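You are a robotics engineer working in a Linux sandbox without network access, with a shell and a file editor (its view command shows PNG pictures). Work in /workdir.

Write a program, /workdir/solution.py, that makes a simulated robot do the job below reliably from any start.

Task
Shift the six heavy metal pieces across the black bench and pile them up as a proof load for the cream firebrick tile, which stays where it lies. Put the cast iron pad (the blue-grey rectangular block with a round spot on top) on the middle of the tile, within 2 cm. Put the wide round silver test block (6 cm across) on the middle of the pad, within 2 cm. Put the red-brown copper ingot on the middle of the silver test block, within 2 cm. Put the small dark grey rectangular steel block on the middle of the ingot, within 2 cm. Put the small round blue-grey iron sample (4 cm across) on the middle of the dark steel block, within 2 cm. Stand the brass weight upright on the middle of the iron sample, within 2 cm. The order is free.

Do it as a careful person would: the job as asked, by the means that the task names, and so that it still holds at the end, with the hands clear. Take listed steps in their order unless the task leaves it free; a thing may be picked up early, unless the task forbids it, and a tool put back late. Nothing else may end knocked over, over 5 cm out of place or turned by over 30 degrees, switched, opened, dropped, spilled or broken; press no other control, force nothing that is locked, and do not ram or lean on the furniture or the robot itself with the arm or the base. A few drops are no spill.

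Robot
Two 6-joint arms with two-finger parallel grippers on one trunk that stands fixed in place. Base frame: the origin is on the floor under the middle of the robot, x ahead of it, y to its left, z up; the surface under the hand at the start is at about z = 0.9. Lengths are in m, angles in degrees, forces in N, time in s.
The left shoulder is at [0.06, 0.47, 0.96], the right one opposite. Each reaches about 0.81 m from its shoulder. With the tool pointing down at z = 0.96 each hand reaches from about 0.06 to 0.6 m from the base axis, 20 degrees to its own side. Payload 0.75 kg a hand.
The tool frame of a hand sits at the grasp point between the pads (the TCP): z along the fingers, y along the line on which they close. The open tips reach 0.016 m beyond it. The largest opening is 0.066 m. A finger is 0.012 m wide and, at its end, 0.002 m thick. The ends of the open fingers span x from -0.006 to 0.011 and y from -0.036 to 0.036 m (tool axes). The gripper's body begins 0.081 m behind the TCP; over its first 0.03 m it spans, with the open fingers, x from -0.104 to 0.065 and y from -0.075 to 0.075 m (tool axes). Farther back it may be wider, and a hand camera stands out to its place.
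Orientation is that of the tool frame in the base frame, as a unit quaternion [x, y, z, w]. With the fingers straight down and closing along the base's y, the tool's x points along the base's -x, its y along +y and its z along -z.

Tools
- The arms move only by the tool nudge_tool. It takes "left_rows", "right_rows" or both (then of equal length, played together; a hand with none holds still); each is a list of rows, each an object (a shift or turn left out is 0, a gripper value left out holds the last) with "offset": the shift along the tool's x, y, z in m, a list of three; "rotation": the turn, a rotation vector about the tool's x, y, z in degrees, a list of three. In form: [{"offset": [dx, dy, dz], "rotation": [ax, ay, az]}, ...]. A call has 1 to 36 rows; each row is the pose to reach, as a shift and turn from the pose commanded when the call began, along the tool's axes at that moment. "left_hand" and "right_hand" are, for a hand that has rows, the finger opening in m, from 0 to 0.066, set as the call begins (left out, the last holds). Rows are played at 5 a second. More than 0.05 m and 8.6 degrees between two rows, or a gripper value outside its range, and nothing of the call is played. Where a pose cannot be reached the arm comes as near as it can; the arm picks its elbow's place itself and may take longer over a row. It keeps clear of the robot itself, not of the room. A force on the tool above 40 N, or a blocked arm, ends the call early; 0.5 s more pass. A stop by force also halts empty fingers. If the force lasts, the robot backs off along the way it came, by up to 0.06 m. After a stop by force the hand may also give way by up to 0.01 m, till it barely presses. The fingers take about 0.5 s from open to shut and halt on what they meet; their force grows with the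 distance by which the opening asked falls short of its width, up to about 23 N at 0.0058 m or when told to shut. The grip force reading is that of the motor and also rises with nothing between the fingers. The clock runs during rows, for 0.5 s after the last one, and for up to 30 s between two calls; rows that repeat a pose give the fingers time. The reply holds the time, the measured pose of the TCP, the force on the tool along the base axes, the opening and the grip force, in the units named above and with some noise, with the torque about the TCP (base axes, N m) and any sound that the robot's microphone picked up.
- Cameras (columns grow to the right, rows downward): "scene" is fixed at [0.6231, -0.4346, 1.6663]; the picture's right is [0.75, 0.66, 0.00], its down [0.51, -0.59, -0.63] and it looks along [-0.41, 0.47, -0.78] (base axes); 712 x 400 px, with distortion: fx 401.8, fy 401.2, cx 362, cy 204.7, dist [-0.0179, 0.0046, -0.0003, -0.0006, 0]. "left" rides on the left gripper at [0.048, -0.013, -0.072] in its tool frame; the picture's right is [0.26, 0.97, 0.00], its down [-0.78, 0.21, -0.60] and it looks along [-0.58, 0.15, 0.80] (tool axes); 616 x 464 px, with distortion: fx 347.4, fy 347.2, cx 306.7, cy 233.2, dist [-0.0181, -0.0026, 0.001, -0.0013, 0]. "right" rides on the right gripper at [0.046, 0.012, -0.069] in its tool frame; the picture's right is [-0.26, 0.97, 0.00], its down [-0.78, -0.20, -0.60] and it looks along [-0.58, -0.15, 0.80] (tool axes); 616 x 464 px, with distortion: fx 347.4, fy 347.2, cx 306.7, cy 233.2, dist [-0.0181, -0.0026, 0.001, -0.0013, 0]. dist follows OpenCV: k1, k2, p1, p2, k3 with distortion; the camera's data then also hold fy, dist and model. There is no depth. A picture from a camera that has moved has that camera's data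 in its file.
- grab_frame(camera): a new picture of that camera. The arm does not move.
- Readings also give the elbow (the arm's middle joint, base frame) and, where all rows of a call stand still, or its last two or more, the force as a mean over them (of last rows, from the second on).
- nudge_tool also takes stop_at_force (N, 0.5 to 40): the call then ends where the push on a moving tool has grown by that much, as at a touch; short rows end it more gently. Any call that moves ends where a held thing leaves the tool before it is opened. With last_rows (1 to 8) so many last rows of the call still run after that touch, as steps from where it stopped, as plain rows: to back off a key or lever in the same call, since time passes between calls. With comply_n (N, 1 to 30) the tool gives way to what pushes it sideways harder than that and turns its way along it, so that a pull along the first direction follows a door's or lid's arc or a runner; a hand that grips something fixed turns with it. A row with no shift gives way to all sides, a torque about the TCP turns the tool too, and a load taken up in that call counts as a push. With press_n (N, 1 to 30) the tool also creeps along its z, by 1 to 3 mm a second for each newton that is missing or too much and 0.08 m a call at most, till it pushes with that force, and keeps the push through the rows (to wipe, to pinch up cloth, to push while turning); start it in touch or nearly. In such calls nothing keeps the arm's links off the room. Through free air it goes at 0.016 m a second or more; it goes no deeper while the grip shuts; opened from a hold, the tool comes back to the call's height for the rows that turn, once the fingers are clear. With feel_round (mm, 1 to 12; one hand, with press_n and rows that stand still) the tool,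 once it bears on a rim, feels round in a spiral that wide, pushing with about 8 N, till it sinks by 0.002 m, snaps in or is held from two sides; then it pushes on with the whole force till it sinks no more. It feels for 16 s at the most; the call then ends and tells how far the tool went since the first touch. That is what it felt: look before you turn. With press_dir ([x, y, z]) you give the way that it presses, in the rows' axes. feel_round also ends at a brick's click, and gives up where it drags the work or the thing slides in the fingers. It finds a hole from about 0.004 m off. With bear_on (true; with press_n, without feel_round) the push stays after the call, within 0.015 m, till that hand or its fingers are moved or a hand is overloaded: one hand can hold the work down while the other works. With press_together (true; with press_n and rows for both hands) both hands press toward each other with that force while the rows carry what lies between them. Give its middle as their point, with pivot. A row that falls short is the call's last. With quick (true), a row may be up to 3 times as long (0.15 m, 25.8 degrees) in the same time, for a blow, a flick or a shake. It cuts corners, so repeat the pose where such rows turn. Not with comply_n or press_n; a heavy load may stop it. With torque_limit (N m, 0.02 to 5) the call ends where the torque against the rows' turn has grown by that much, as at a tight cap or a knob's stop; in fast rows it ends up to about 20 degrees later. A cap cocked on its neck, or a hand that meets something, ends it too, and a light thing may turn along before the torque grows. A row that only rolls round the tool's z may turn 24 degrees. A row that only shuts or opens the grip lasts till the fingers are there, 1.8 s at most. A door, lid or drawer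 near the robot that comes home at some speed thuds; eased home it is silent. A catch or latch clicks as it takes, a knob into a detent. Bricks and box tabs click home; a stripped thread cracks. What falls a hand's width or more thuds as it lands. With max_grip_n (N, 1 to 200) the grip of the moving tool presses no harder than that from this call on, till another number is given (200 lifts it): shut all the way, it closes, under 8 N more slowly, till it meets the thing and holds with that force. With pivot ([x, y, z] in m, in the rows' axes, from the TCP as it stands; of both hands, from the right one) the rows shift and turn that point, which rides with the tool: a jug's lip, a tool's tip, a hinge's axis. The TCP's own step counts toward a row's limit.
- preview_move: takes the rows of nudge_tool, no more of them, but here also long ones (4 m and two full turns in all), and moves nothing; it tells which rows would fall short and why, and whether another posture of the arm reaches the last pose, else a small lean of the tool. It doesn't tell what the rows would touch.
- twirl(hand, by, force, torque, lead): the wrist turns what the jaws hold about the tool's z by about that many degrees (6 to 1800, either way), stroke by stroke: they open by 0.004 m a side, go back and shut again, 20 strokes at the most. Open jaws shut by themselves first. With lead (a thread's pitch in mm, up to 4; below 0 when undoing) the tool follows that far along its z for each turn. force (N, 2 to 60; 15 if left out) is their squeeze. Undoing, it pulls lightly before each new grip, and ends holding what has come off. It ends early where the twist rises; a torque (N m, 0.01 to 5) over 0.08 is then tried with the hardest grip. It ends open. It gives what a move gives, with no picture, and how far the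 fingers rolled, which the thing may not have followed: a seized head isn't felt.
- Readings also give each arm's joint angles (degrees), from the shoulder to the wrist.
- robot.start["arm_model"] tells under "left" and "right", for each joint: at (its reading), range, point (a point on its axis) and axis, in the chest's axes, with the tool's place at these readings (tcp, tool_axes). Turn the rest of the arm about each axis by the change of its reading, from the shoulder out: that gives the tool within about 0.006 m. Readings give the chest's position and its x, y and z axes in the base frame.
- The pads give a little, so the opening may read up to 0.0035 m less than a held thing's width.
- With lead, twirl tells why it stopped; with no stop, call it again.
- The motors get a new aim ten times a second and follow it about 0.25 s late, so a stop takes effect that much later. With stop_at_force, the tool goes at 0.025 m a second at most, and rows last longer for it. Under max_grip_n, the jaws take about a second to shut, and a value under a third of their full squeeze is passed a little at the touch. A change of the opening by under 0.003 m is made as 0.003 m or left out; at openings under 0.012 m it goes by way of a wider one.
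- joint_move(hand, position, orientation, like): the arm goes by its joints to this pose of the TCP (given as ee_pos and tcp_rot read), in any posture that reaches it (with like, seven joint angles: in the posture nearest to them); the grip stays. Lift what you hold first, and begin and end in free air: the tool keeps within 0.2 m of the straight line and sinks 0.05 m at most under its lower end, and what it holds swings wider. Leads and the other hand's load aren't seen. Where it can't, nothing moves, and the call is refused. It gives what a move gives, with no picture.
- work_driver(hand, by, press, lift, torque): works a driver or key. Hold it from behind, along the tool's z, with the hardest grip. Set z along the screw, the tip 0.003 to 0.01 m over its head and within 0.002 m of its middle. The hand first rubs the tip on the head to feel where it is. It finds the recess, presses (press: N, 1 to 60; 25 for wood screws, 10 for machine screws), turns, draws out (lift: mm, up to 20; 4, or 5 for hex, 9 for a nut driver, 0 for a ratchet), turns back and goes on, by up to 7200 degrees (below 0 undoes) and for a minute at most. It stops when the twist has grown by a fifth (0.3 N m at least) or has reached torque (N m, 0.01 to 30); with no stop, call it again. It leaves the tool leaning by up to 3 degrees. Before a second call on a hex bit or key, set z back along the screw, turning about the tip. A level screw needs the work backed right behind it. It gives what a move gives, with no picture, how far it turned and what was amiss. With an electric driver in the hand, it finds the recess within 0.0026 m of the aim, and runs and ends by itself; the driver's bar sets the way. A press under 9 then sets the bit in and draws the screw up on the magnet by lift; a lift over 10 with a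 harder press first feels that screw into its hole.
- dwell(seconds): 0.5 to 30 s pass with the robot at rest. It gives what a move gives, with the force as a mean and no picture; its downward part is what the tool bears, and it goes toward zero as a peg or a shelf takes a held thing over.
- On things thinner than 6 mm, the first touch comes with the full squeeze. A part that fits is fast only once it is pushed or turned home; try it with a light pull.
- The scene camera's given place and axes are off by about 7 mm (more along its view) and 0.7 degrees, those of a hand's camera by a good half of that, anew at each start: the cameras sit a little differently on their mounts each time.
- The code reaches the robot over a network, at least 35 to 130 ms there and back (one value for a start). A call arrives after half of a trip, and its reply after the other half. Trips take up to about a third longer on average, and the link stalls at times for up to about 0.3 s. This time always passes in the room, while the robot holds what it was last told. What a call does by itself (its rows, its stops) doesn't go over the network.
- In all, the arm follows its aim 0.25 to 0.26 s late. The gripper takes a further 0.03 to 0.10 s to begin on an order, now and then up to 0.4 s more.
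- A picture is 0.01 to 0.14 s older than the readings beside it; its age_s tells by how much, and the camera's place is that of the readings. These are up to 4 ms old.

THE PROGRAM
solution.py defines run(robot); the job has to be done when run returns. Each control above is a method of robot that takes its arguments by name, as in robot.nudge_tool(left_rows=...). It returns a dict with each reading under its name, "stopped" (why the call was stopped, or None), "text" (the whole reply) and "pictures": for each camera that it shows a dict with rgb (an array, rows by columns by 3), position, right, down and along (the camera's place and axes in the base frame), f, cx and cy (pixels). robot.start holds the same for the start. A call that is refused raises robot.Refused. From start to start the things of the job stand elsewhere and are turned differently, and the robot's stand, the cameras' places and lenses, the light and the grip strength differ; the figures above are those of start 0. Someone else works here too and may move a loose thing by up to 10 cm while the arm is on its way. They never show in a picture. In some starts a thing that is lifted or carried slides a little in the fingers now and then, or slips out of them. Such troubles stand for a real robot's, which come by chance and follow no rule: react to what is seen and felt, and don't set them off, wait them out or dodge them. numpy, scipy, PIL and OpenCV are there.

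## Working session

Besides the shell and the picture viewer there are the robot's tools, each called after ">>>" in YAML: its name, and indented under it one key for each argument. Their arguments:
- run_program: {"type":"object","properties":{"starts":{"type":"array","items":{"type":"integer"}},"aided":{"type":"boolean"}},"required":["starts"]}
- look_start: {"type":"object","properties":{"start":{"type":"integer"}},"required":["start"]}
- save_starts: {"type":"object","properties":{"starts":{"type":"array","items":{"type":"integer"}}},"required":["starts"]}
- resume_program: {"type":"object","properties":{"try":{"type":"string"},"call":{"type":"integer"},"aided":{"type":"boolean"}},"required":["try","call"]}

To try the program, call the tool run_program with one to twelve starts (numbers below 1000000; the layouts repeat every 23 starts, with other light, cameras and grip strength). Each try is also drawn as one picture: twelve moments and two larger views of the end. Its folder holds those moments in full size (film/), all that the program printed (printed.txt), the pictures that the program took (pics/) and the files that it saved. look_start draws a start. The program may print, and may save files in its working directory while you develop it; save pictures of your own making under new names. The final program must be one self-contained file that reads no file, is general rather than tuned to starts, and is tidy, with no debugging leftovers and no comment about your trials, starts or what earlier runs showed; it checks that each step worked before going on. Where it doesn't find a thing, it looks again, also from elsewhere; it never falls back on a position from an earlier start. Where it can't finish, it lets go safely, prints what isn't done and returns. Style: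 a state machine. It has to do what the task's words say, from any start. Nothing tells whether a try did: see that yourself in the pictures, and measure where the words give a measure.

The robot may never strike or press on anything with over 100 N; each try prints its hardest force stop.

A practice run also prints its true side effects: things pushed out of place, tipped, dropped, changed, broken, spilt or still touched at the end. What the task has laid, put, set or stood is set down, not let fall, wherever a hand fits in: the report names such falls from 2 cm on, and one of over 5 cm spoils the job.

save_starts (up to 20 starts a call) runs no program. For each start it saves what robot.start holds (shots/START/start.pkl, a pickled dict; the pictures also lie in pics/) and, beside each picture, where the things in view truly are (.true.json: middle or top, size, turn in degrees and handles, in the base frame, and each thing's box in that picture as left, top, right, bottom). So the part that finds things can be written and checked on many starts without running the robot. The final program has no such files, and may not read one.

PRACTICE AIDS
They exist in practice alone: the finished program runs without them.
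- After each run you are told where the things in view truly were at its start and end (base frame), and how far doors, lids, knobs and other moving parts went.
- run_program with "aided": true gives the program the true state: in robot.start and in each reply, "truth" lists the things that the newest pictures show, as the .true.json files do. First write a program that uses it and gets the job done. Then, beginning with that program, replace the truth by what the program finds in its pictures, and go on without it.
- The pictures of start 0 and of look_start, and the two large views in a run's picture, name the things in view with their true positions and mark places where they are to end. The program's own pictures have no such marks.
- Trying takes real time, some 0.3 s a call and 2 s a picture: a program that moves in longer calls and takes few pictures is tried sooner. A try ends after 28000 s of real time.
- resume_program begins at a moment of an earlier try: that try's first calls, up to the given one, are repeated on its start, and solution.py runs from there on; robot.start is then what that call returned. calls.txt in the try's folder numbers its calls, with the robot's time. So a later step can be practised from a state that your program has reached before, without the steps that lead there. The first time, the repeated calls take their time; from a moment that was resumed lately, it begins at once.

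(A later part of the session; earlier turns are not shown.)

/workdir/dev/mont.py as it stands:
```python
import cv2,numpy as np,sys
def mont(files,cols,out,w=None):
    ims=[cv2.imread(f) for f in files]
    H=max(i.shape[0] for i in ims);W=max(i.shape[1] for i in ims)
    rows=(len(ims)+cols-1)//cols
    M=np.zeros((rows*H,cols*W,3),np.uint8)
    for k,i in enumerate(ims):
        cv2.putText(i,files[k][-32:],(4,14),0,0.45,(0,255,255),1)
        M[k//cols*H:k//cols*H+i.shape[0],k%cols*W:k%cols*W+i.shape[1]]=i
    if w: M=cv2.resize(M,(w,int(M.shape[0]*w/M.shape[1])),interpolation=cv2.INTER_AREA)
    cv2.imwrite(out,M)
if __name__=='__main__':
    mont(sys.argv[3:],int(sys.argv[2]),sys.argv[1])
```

View /workdir/dev/m1.png

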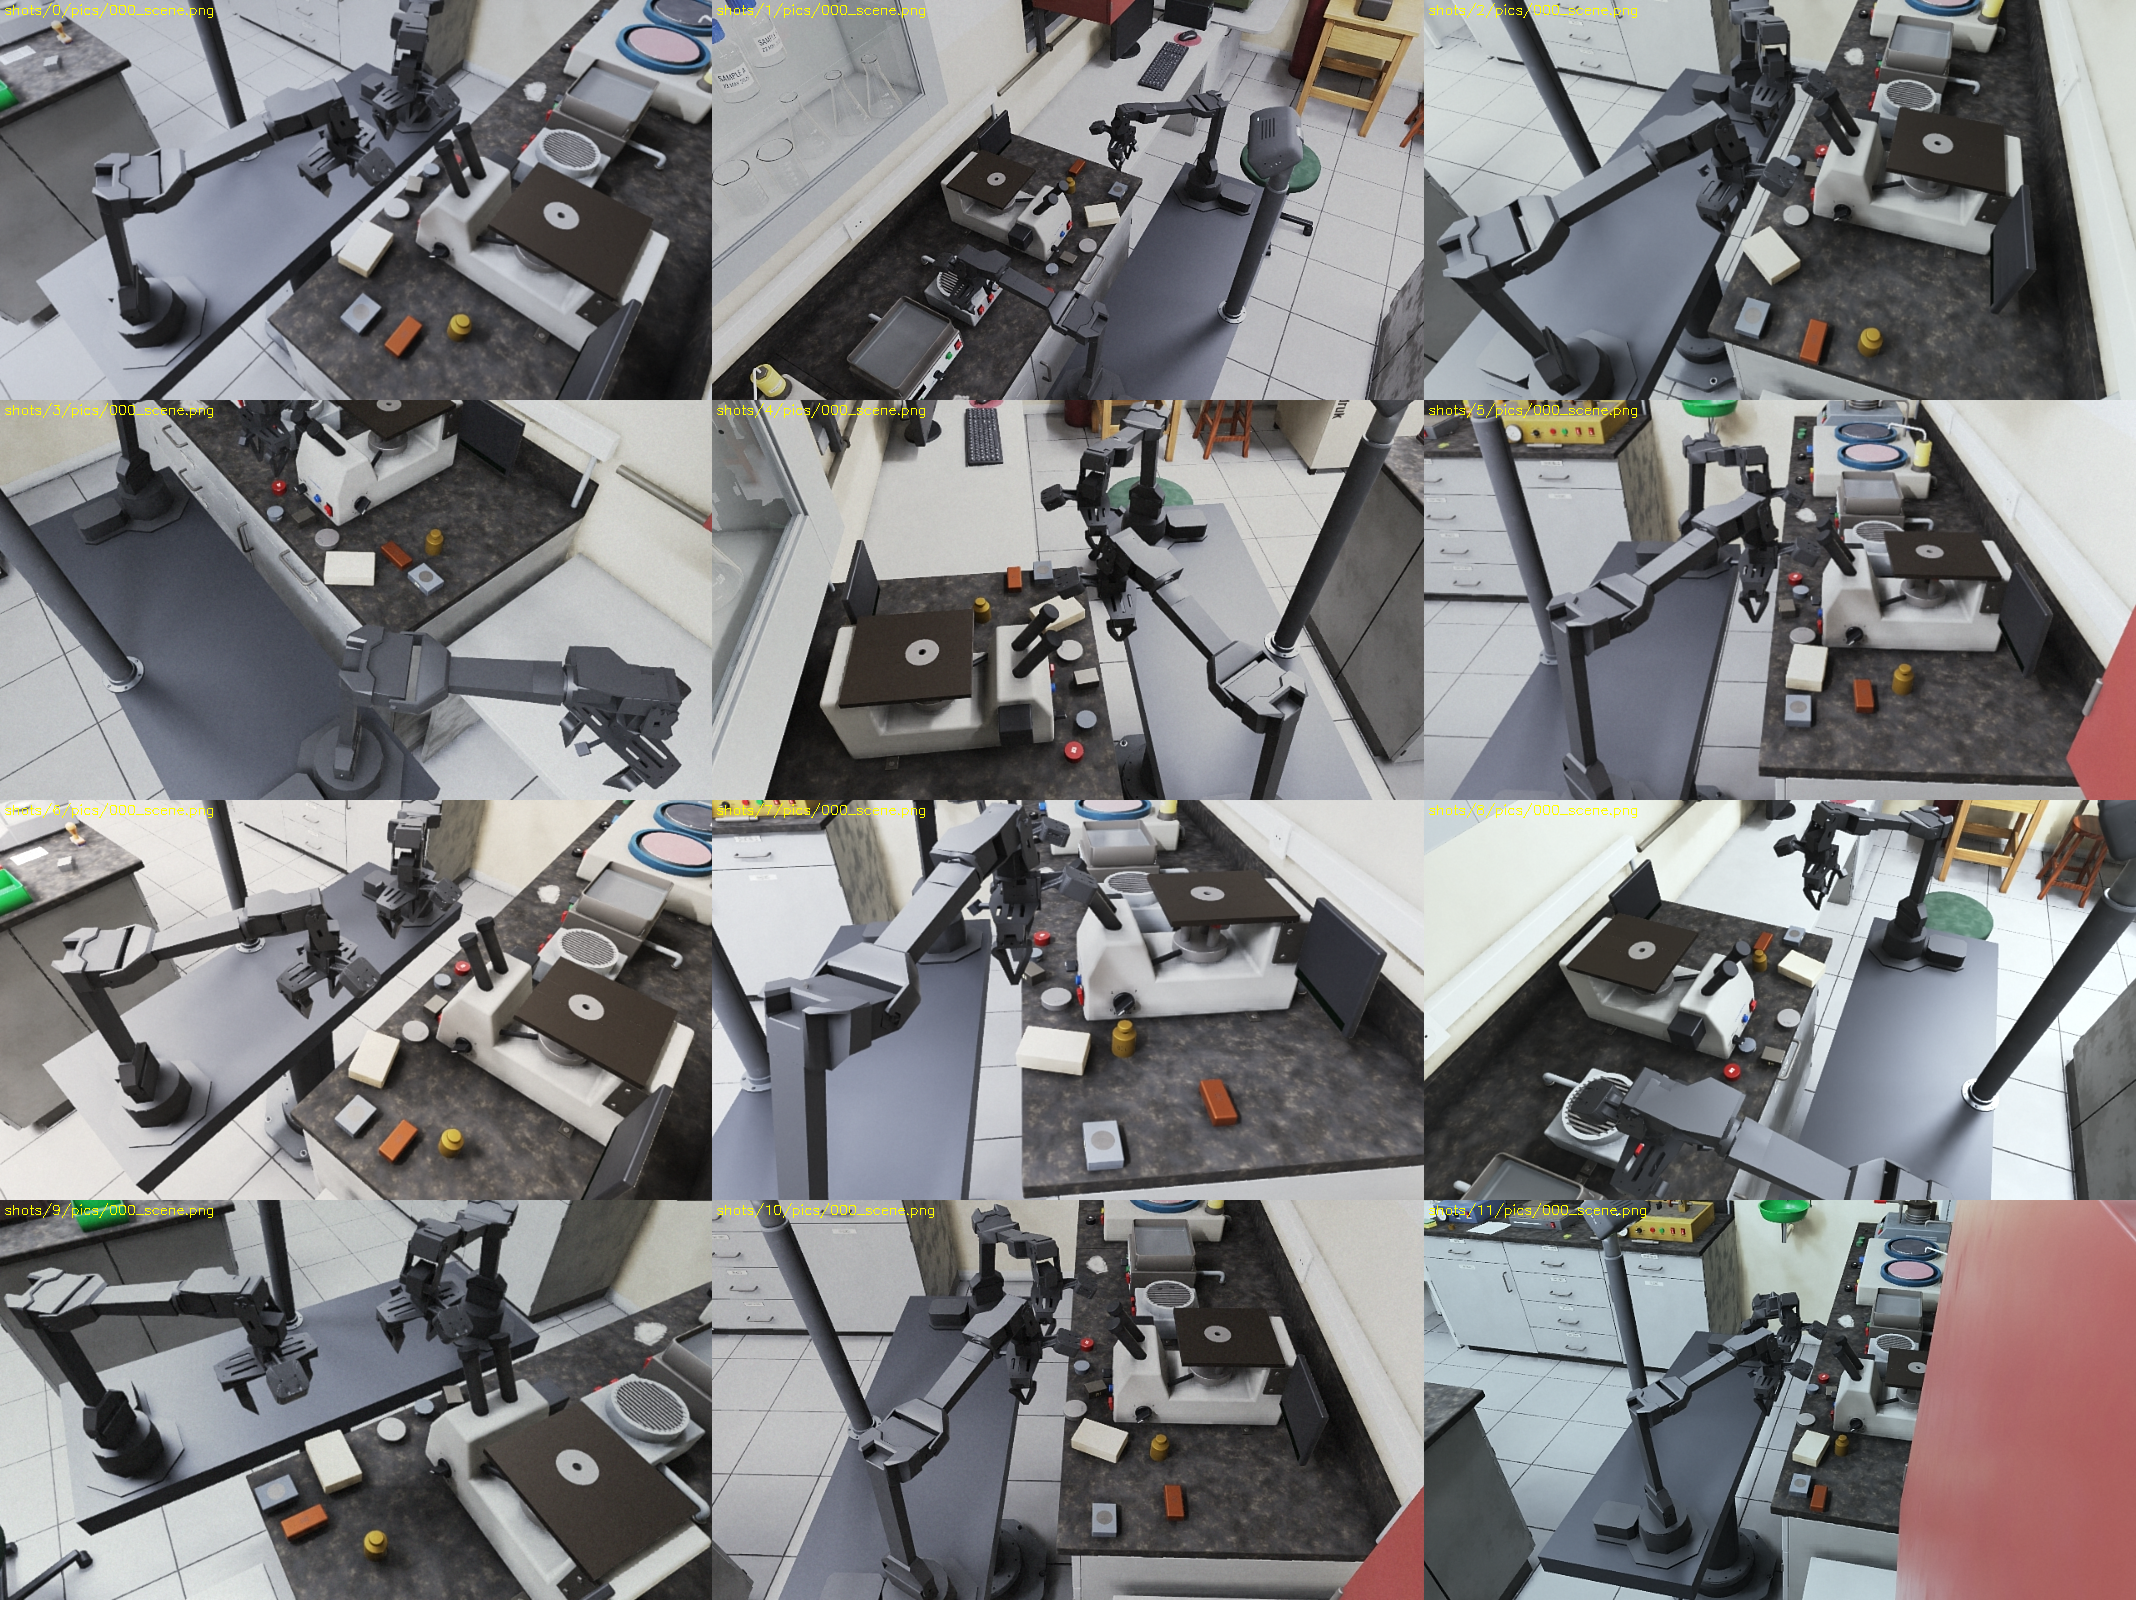

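View /workdir/dev/m2.png

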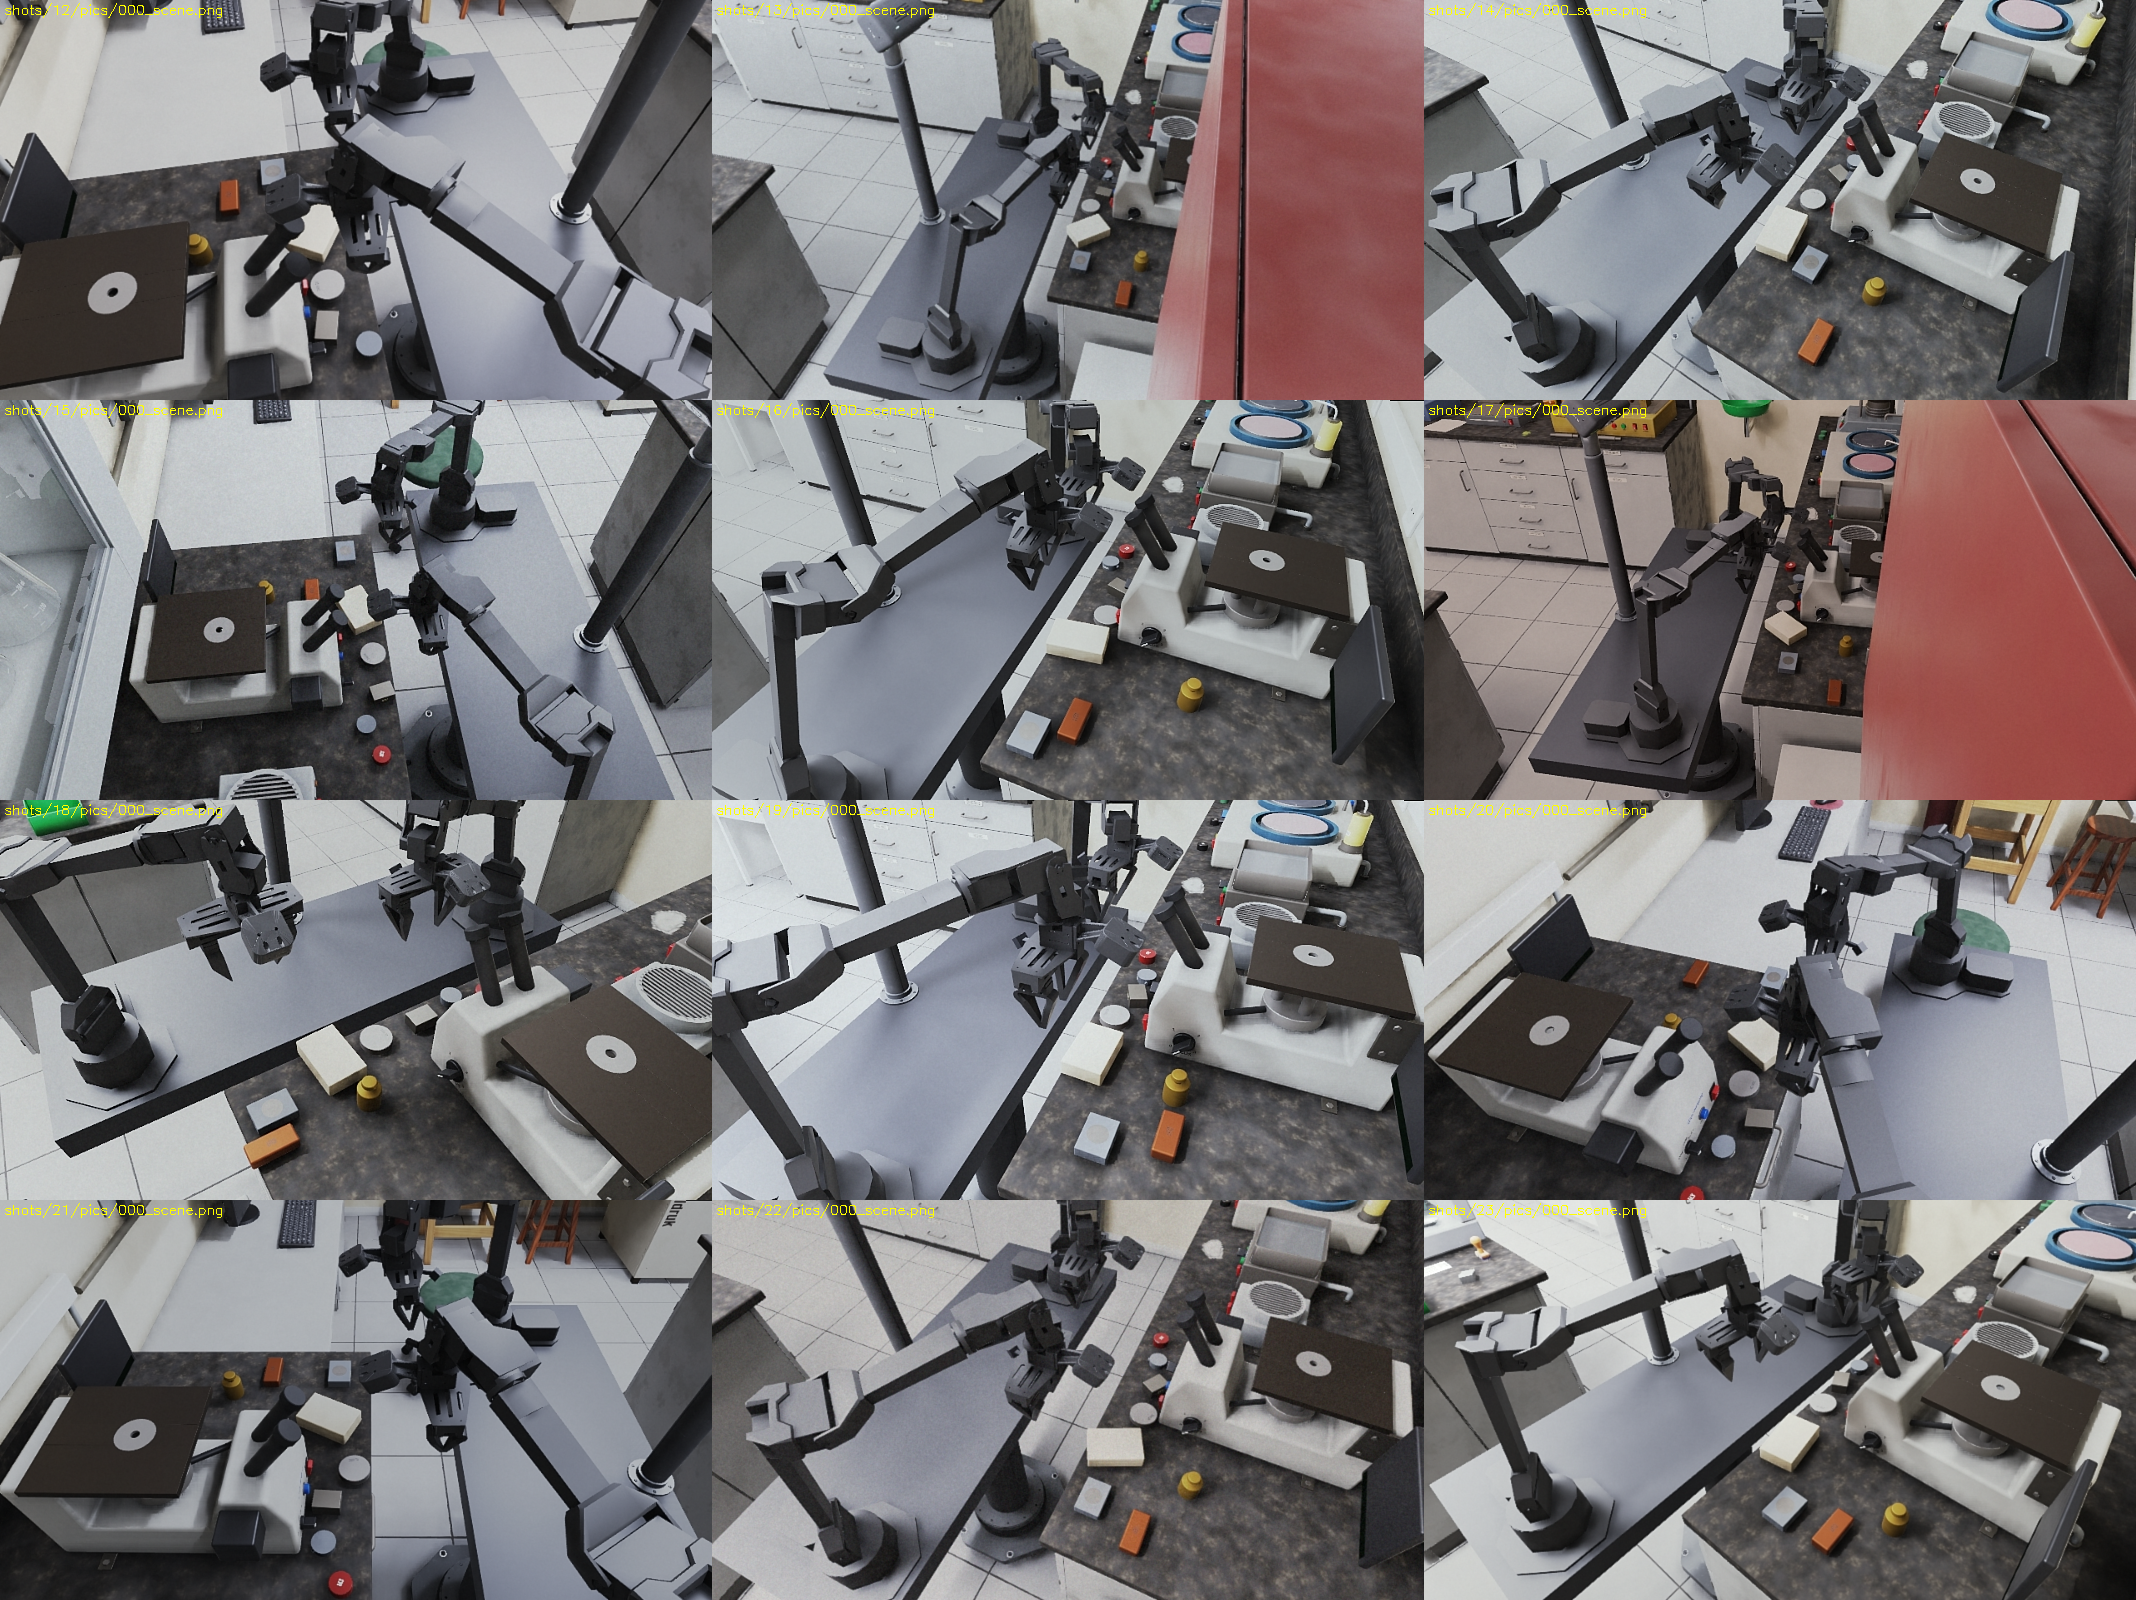

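```bash
cd /workdir; python3 dev/mont.py dev/m1.png 3 $(for s in 1 2 3 4 5 6 7 8 17; do echo shots/$s/pics/000_right.png; done)
python3 dev/mont.py dev/m2.png 3 $(for s in 1 2 3 4 5 6 7 8 17; do echo shots/$s/pics/000_left.png; done); grep -e '^---' dev/tab.txt | tail -17 | cut -c1-170
```

```text
--- 23 scene [ 0.6811 -0.5032  1.5731] [-0.4709  0.5551 -0.6856] 425.4 (400, 712, 3) L [0.3148, 0.1632, 1.1104] R [0.2648, -0.1182, 1.1109] chest [-0.0001, 0.0, 0.96]
--- 24 scene [-0.037  -0.8349  1.884 ] [ 0.301   0.6301 -0.7158] 532.1 (400, 712, 3) L [0.2807, 0.0736, 1.1091] R [0.2956, -0.1956, 1.1107] chest [-0.0001, -0.0002, 0.960
--- 25 scene [0.3958 0.9847 2.2661] [-0.0707 -0.6443 -0.7615] 532.1 (400, 712, 3) L [0.2808, 0.074, 1.1094] R [0.2943, -0.1962, 1.1108] chest [0.0, 0.0, 0.96]
--- 26 scene [ 0.6884 -0.3477  1.6938] [-0.4851  0.3394 -0.8059] 404.1 (400, 712, 3) L [0.2717, 0.1024, 1.1094] R [0.2959, -0.1952, 1.1109] chest [-0.0001, 0.0, 0.9599]
--- 27 scene [ 0.7995 -0.4881  2.0046] [-0.429   0.386  -0.8166] 532.1 (400, 712, 3) L [0.2735, 0.0965, 1.1353] R [0.3055, -0.1789, 1.1107] chest [-0.0001, 0.0, 0.9598]
--- 28 scene [0.4696 0.5322 1.6348] [-0.1918 -0.6462 -0.7387] 492.9 (400, 712, 3) L [0.2666, 0.1142, 1.1102] R [0.3102, -0.1711, 1.1109] chest [-0.0001, 0.0001, 0.96]
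--- 29 scene [0.3444 0.8667 1.798 ] [ 0.0103 -0.7624 -0.647 ] 532.1 (400, 712, 3) L [0.2838, 0.0611, 1.1094] R [0.3121, -0.1679, 1.1107] chest [0.0001, -0.0001, 0.96]
--- 30 scene [ 0.3878 -0.6737  1.556 ] [-0.0132  0.7664 -0.6423] 432.4 (400, 712, 3) L [0.2701, 0.1065, 1.1098] R [0.2727, -0.0989, 1.1098] chest [0.0, 0.0001, 0.9599]
--- 31 scene [-0.1764 -0.2941  1.774 ] [ 0.5429  0.3299 -0.7723] 532.1 (400, 712, 3) L [0.3965, 0.4706, 1.1079] R [0.3153, -0.2755, 1.112] chest [-0.0, 0.0, 0.9599]
--- 32 scene [ 0.7841 -0.2574  1.6637] [-0.5835  0.2813 -0.7618] 430.0 (400, 712, 3) L [0.2686, 0.1094, 1.11] R [0.2964, -0.1943, 1.111] chest [0.0001, 0.0, 0.9599]
--- 33 scene [ 0.2075 -0.9773  1.7834] [ 0.1361  0.7612 -0.6341] 532.1 (400, 712, 3) L [0.2844, 0.0565, 1.1085] R [0.263, -0.1224, 1.1107] chest [0.0, 0.0001, 0.9599]
--- 34 scene [ 0.4225 -0.8111  1.9487] [-0.0917  0.6105 -0.7867] 532.1 (400, 712, 3) L [0.2857, 0.0518, 1.1091] R [0.3368, -0.2476, 1.1104] chest [-0.0, 0.0002, 0.9598]
--- 35 scene [ 0.5179 -0.3594  1.6939] [-0.2859  0.4745 -0.8325] 428.8 (400, 712, 3) L [0.302, 0.185, 1.1101] R [0.2714, -0.1022, 1.11] chest [0.0, 0.0001, 0.96]
--- 36 scene [ 0.369  -0.6674  1.4905] [-0.0793  0.7906 -0.6071] 475.1 (400, 712, 3) L [0.2961, 0.1951, 1.1106] R [0.2826, -0.0666, 1.1098] chest [-0.0, -0.0001, 0.96]
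--- 37 scene [0.1342 1.0882 2.1494] [ 0.0962 -0.6987 -0.7089] 532.1 (400, 712, 3) L [0.2667, 0.1142, 1.1095] R [0.2668, -0.1134, 1.1095] chest [0.0, 0.0001, 0.96]
--- 38 scene [0.4471 0.4227 1.729 ] [-0.0889 -0.5537 -0.828 ] 427.9 (400, 712, 3) L [0.2676, 0.114, 1.1106] R [0.3082, -0.1742, 1.1107] chest [-0.0, 0.0001, 0.9601]
--- 39 scene [ 0.3361 -0.6071  1.6168] [-0.0266  0.6893 -0.724 ] 460.1 (400, 712, 3) L [0.3, 0.1887, 1.1107] R [0.2816, -0.0712, 1.1301] chest [-0.0001, -0.0, 0.96]
```

View /workdir/dev/m1.png

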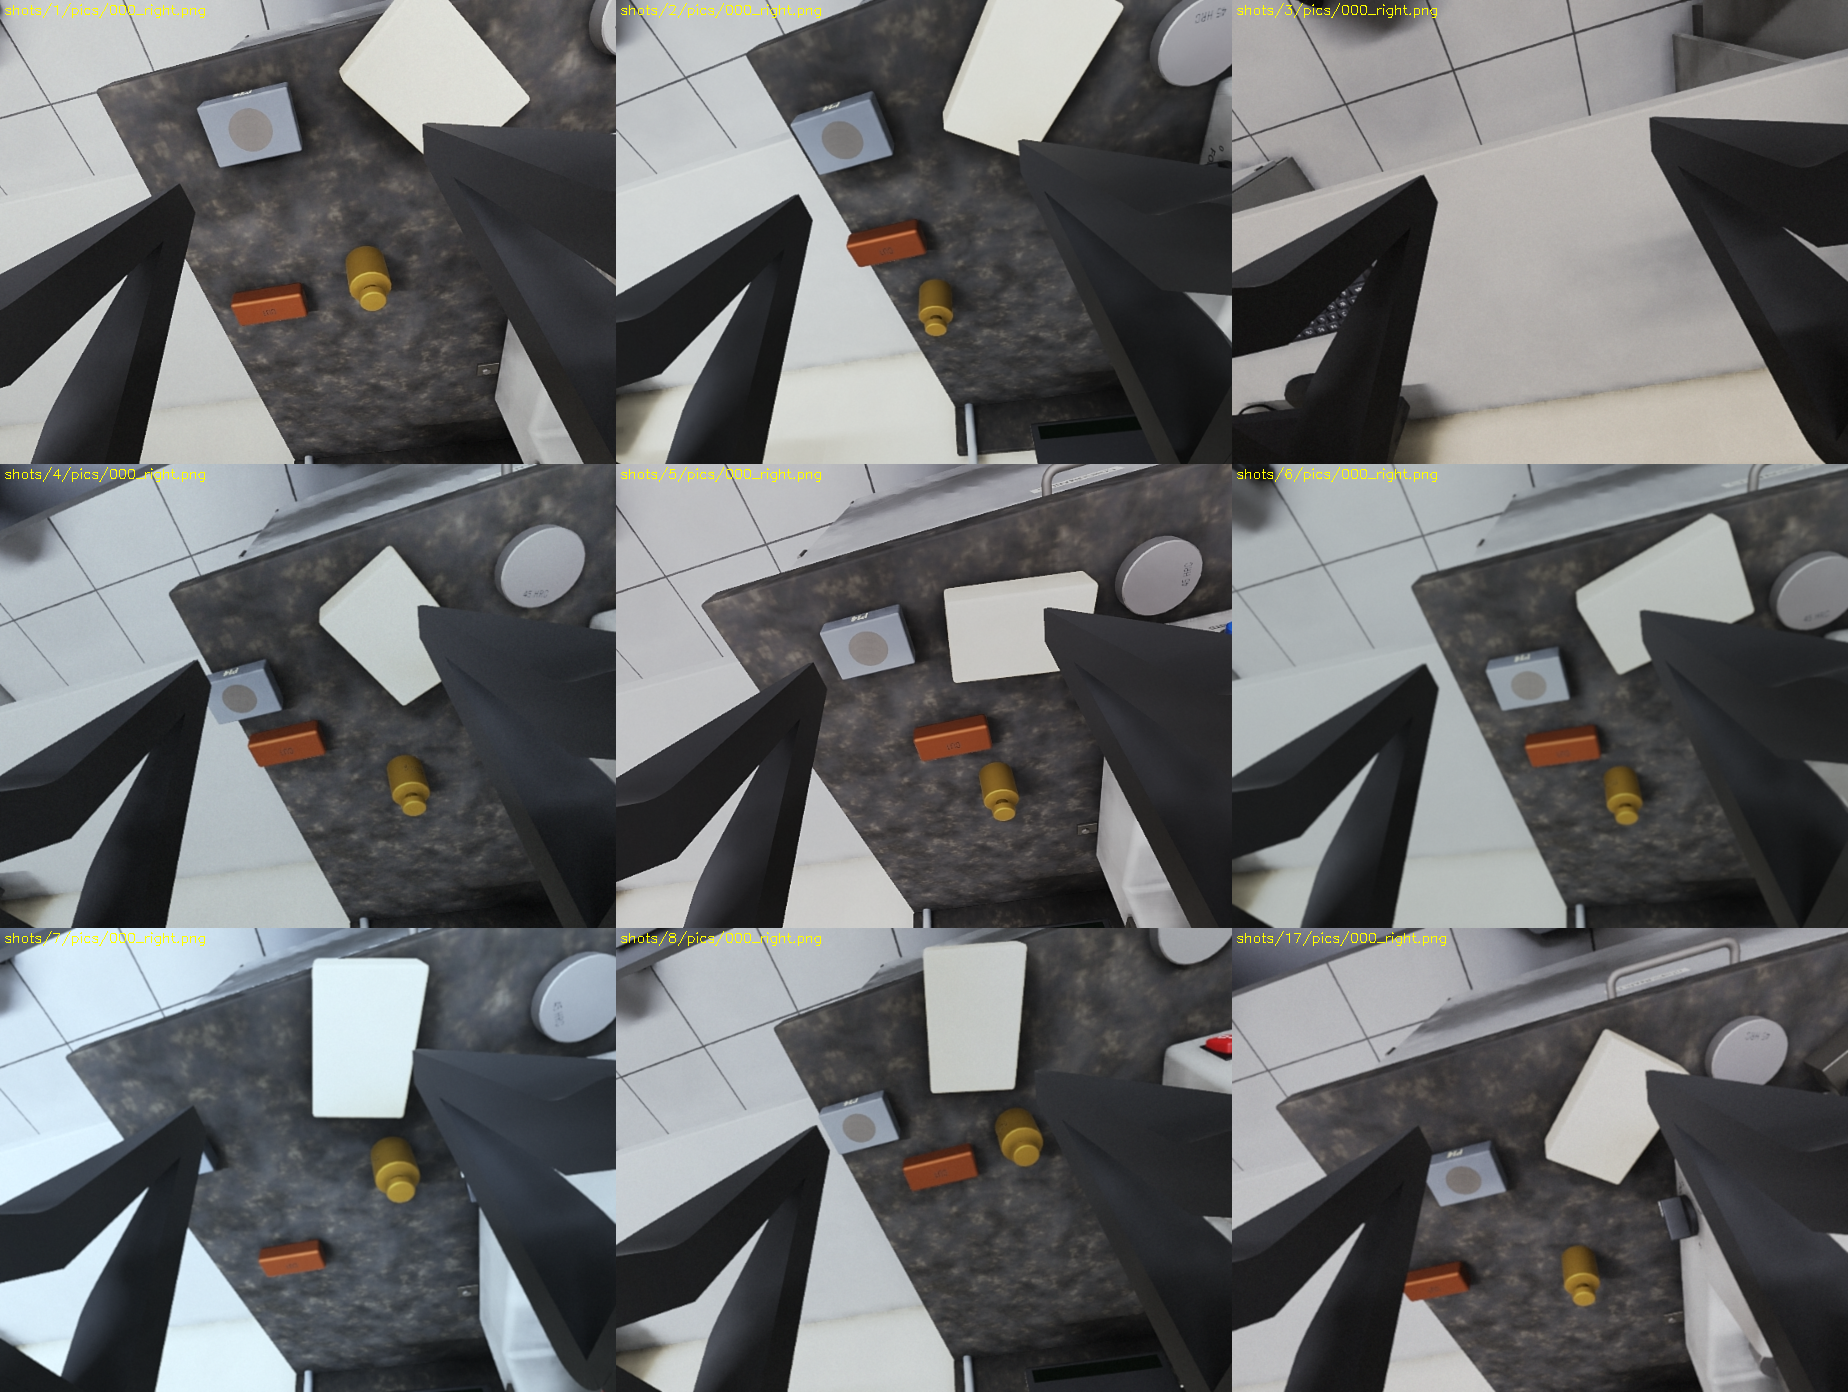

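View /workdir/dev/m2.png

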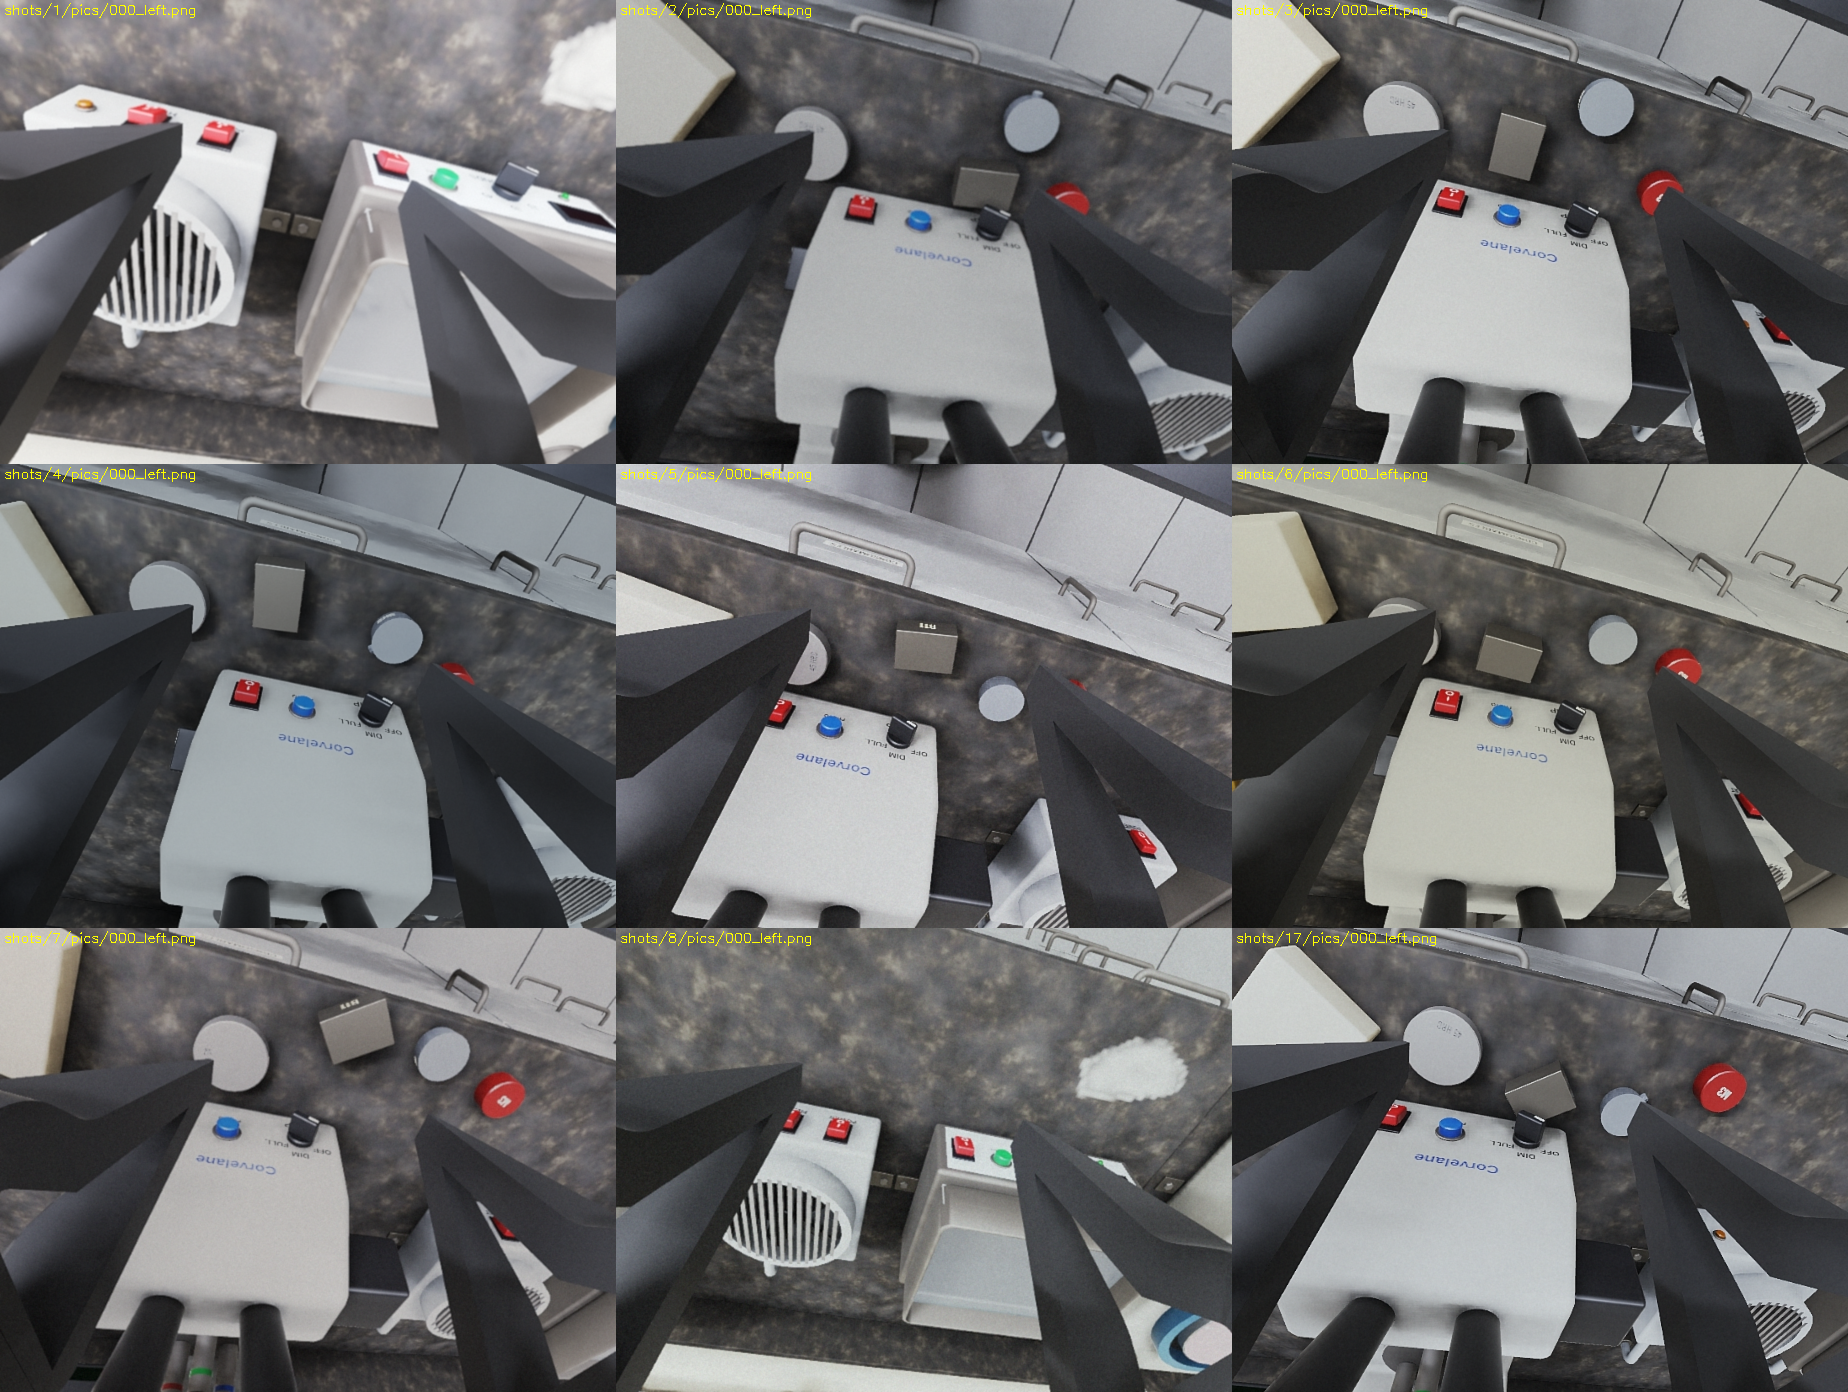

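```bash
cd /workdir; cat > solution.py <<'E'
import numpy as np, pickle, time, os, sys
from scipy.spatial.transform import Rotation as Rot
def run(robot):
    log=[('start',robot.start)]
    print(os.getcwd(), os.listdir('.'), sys.version, os.cpu_count())
    print([a for a in dir(robot) if not a.startswith('_')])
    def call(name,**k):
        t=time.time()
        try:
            r=getattr(robot,name)(**k)
        except robot.Refused as e:
            print(name,'REFUSED',e); return
        print('==',name,str(k)[:150],'%.2fs'%(time.time()-t),list(r.keys()),list(r.get('pictures',{}).keys()))
        print(r['text'])
        log.append((name,r)); return r
    call('nudge_tool',right_rows=[{'offset':[0,0,-0.03]}])
    call('grab_frame',camera='right')
    call('nudge_tool',right_rows=[{'offset':[0,-0.03,0]},{'offset':[0,-0.06,0]},{'offset':[0,-0.09,0]}],right_hand=0.03)
    call('dwell',seconds=1)
    call('nudge_tool',right_rows=[{'offset':[0,0,0]}],right_hand=0.0)
    call('preview_move',right_rows=[{'offset':[0,0.6,0]}])
    call('joint_move',hand='right',position=[0.35,-0.25,1.1],orientation=[0,1,0,0])
    call('nudge_tool',right_rows=[{'offset':[0,0,0.002]}],right_hand=0.066)
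    call('grab_frame',camera='scene')
    pickle.dump(log,open('log.pkl','wb'))
E
```

```text
(no output)
```

>>> run_program:
  starts: [0]
  aided: true

```text
start 0: the program ran to its end; ended at 8 s after 9 calls; force stops 0; side effects: none; picture: runs/003_start0/film.png
truly, at the start (base frame, m): cast iron pad middle [0.412, -0.193, 0.91], turned -90.0 degrees; firebrick tile middle [0.321, -0.069, 0.916], turned -81.0 degrees; hardness test block middle [0.303, 0.068, 0.907], turned 17.0 degrees; copper ingot sample middle [0.505, -0.175, 0.911], turned -90.0 degrees; steel block middle [0.293, 0.151, 0.912], turned 116.0 degrees; spark sample middle [0.294, 0.227, 0.909], turned -76.0 degrees; brass weight middle [0.579, -0.095, 0.929], turned -21.0 degrees; metallurgical microscope photo button middle [0.384, 0.098, 0.946], slid to -0.0 (shut 0.0, open 0.004); microscope lamp knob middle [0.379, 0.16, 0.94], turned to 0.0 degrees (shut 0.0, open 120.0); metallurgical microscope power switch middle [0.385, 0.05, 0.941], turned to -0.0 degrees (shut 0.0, open 24.0); focus knob middle [0.46, 0.01, 0.948], turned to 0.0 degrees (shut 0.0, open 270.0); specimen mount middle [0.32, 0.295, 0.91], turned -110.0 degrees; objective turret middle [0.617, 0.108, 1.017], turned to 0.0 degrees (shut 0.0, open 120.0); specimen dryer heat switch middle [0.455, 0.42, 0.943], turned to -0.0 degrees (shut 0.0, open 24.0); dishes drawer middle [0.515, 0.07, 0.764], slid to 0.0 (shut 0.0, open 0.44); specimen dryer power switch middle [0.455, 0.47, 0.943], turned to -0.0 degrees (shut 0.0, open 24.0)
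truly, at the end (base frame, m): cast iron pad middle [0.412, -0.193, 0.91], turned -90.0 degrees; firebrick tile middle [0.321, -0.069, 0.916], turned -81.0 degrees; hardness test block middle [0.303, 0.068, 0.907], turned 17.0 degrees; copper ingot sample middle [0.505, -0.175, 0.911], turned -90.0 degrees; steel block middle [0.293, 0.151, 0.912], turned 116.0 degrees; spark sample middle [0.294, 0.227, 0.909], turned -76.0 degrees; brass weight middle [0.579, -0.095, 0.929], turned -21.0 degrees; metallurgical microscope photo button middle [0.384, 0.098, 0.946], slid to -0.0 (shut 0.0, open 0.004); microscope lamp knob middle [0.379, 0.16, 0.94], turned to 0.0 degrees (shut 0.0, open 120.0); metallurgical microscope power switch middle [0.385, 0.05, 0.941], turned to -0.0 degrees (shut 0.0, open 24.0); focus knob middle [0.46, 0.01, 0.948], turned to 0.0 degrees (shut 0.0, open 270.0); specimen mount middle [0.32, 0.295, 0.91], turned -110.0 degrees; objective turret middle [0.617, 0.108, 1.017], turned to 0.0 degrees (shut 0.0, open 120.0); specimen dryer heat switch middle [0.455, 0.42, 0.943], turned to -0.0 degrees (shut 0.0, open 24.0); dishes drawer middle [0.515, 0.07, 0.764], slid to 0.0 (shut 0.0, open 0.44); specimen dryer power switch middle [0.455, 0.47, 0.943], turned to -0.0 degrees (shut 0.0, open 24.0)
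truly, parts that move: metallurgical microscope photo button slides from 0 (shut) to 4 (open) mm: -0 at the start, -0 to -0 on the way, -0 at the end; microscope lamp knob turns from 0 (shut) to 120 (open) degrees: 0 at the start, 0 to 0 on the way, 0 at the end; metallurgical microscope power switch turns from 0 (shut) to 24 (open) degrees: -0 at the start, -0 to -0 on the way, -0 at the end; focus knob turns from 0 (shut) to 270 (open) degrees: 0 at the start, 0 to 0 on the way, 0 at the end; objective turret turns from 0 (shut) to 120 (open) degrees: 0 at the start, 0 to 0 on the way, 0 at the end; specimen dryer heat switch turns from 0 (shut) to 24 (open) degrees: -0 at the start, -0 to -0 on the way, -0 at the end; dishes drawer slides from 0 (shut) to 440 (open) mm: 0 at the start, 0 to 0 on the way, 0 at the end; specimen dryer power switch turns from 0 (shut) to 24 (open) degrees: -0 at the start, -0 to -0 on the way, -0 at the end
n': [0, 1, 0, 0]} 1.14s ['stopped', 'text', 'time_s', 'left_ee_pos', 'left_tcp_rot', 'left_ft_force', 'left_ft_torque', 'left_grip_width', 'left_grasp_force', 'left_joint angles', 'left_elbow', 'right_ee_pos', 'right_tcp_rot', 'right_ft_force', 'right_ft_torque', 'right_grip_width', 'right_grasp_force', 'right_joint angles', 'right_elbow', 'chest position', 'chest axes', 'truth', 'pictures'] []
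time_s: 6.3
left_ee_pos: [0.2658, 0.1176, 1.1109]
left_tcp_rot: [0.001, 1.0, 0.006, -0.002]
left_ft_force: [0.1, 1.4, -1.1]
left_ft_torque: [-0.04, 0.04, -0.04]
left_grip_width: 0.0659
left_grasp_force: 0.1
left_joint angles: [59.8, 11.5, 0.0, 65.2, -0.2, 103.9, 59.6]
left_elbow: [0.1199, 0.3678, 1.2421]
right_ee_pos: [0.352, -0.246, 1.0876]
right_tcp_rot: [0.0, 1.0, -0.012, -0.015]
right_ft_force: [14.7, 11.2, 7.6]
right_ft_torque: [-0.21, 0.34, 0.02]
right_grip_width: 0.0
right_grasp_force: 17.9
right_joint angles: [37.5, 3.4, 0.0, 80.6, -0.1, 98.2, 37.4]
right_elbow: [0.1209, -0.4231, 1.2559]
chest position: [-0.0001, 0.0001, 0.9602]
chest axes: [[1.0, 0.0, 0.0], [0.0, 1.0, 0.0], [0.0, 0.0, 1.0]]
== nudge_tool {'right_rows': [{'offset': [0, 0, 0.002]}], 'right_hand': 0.066} 1.37s ['stopped', 'text', 'time_s', 'left_ee_pos', 'left_tcp_rot', 'left_ft_force', 'left_ft_torque', 'left_grip_width', 'left_grasp_force', 'left_joint angles', 'left_elbow', 'right_ee_pos', 'right_tcp_rot', 'right_ft_force', 'right_ft_torque', 'right_grip_width', 'right_grasp_force', 'right_joint angles', 'right_elbow', "right joints allow a turn about the tool's z of", 'chest position', 'chest axes', 'truth', 'pictures'] []
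time_s: 7.7
left_ee_pos: [0.2658, 0.1176, 1.1109]
left_tcp_rot: [0.001, 1.0, 0.006, -0.002]
left_ft_force: [-0.4, 1.3, -0.2]
left_ft_torque: [-0.04, 0.03, -0.04]
left_grip_width: 0.0659
left_grasp_force: 0.1
left_joint angles: [59.8, 11.5, 0.0, 65.2, -0.2, 103.9, 59.6]
left_elbow: [0.1199, 0.3678, 1.2421]
right_ee_pos: [0.3525, -0.2473, 1.0867]
right_tcp_rot: [0.0, 1.0, -0.012, -0.015]
right_ft_force: [11.3, 9.3, 7.2]
right_ft_torque: [-0.32, 0.29, 0.0]
right_grip_width: 0.0659
right_grasp_force: 0.2
right_joint angles: [37.3, 3.4, 0.0, 80.8, -0.1, 98.0, 37.2]
right_elbow: [0.1209, -0.4231, 1.2559]
right joints allow a turn about the tool's z of: [130.0, -210.0]
chest position: [-0.0001, 0.0001, 0.9602]
chest axes: [[1.0, 0.0, 0.0], [0.0, 1.0, 0.0], [0.0, 0.0, 1.0]]
== grab_frame {'camera': 'scene'} 0.70s ['stopped', 'text', 'taken', 'truth', 'pictures'] ['scene']
taken
```

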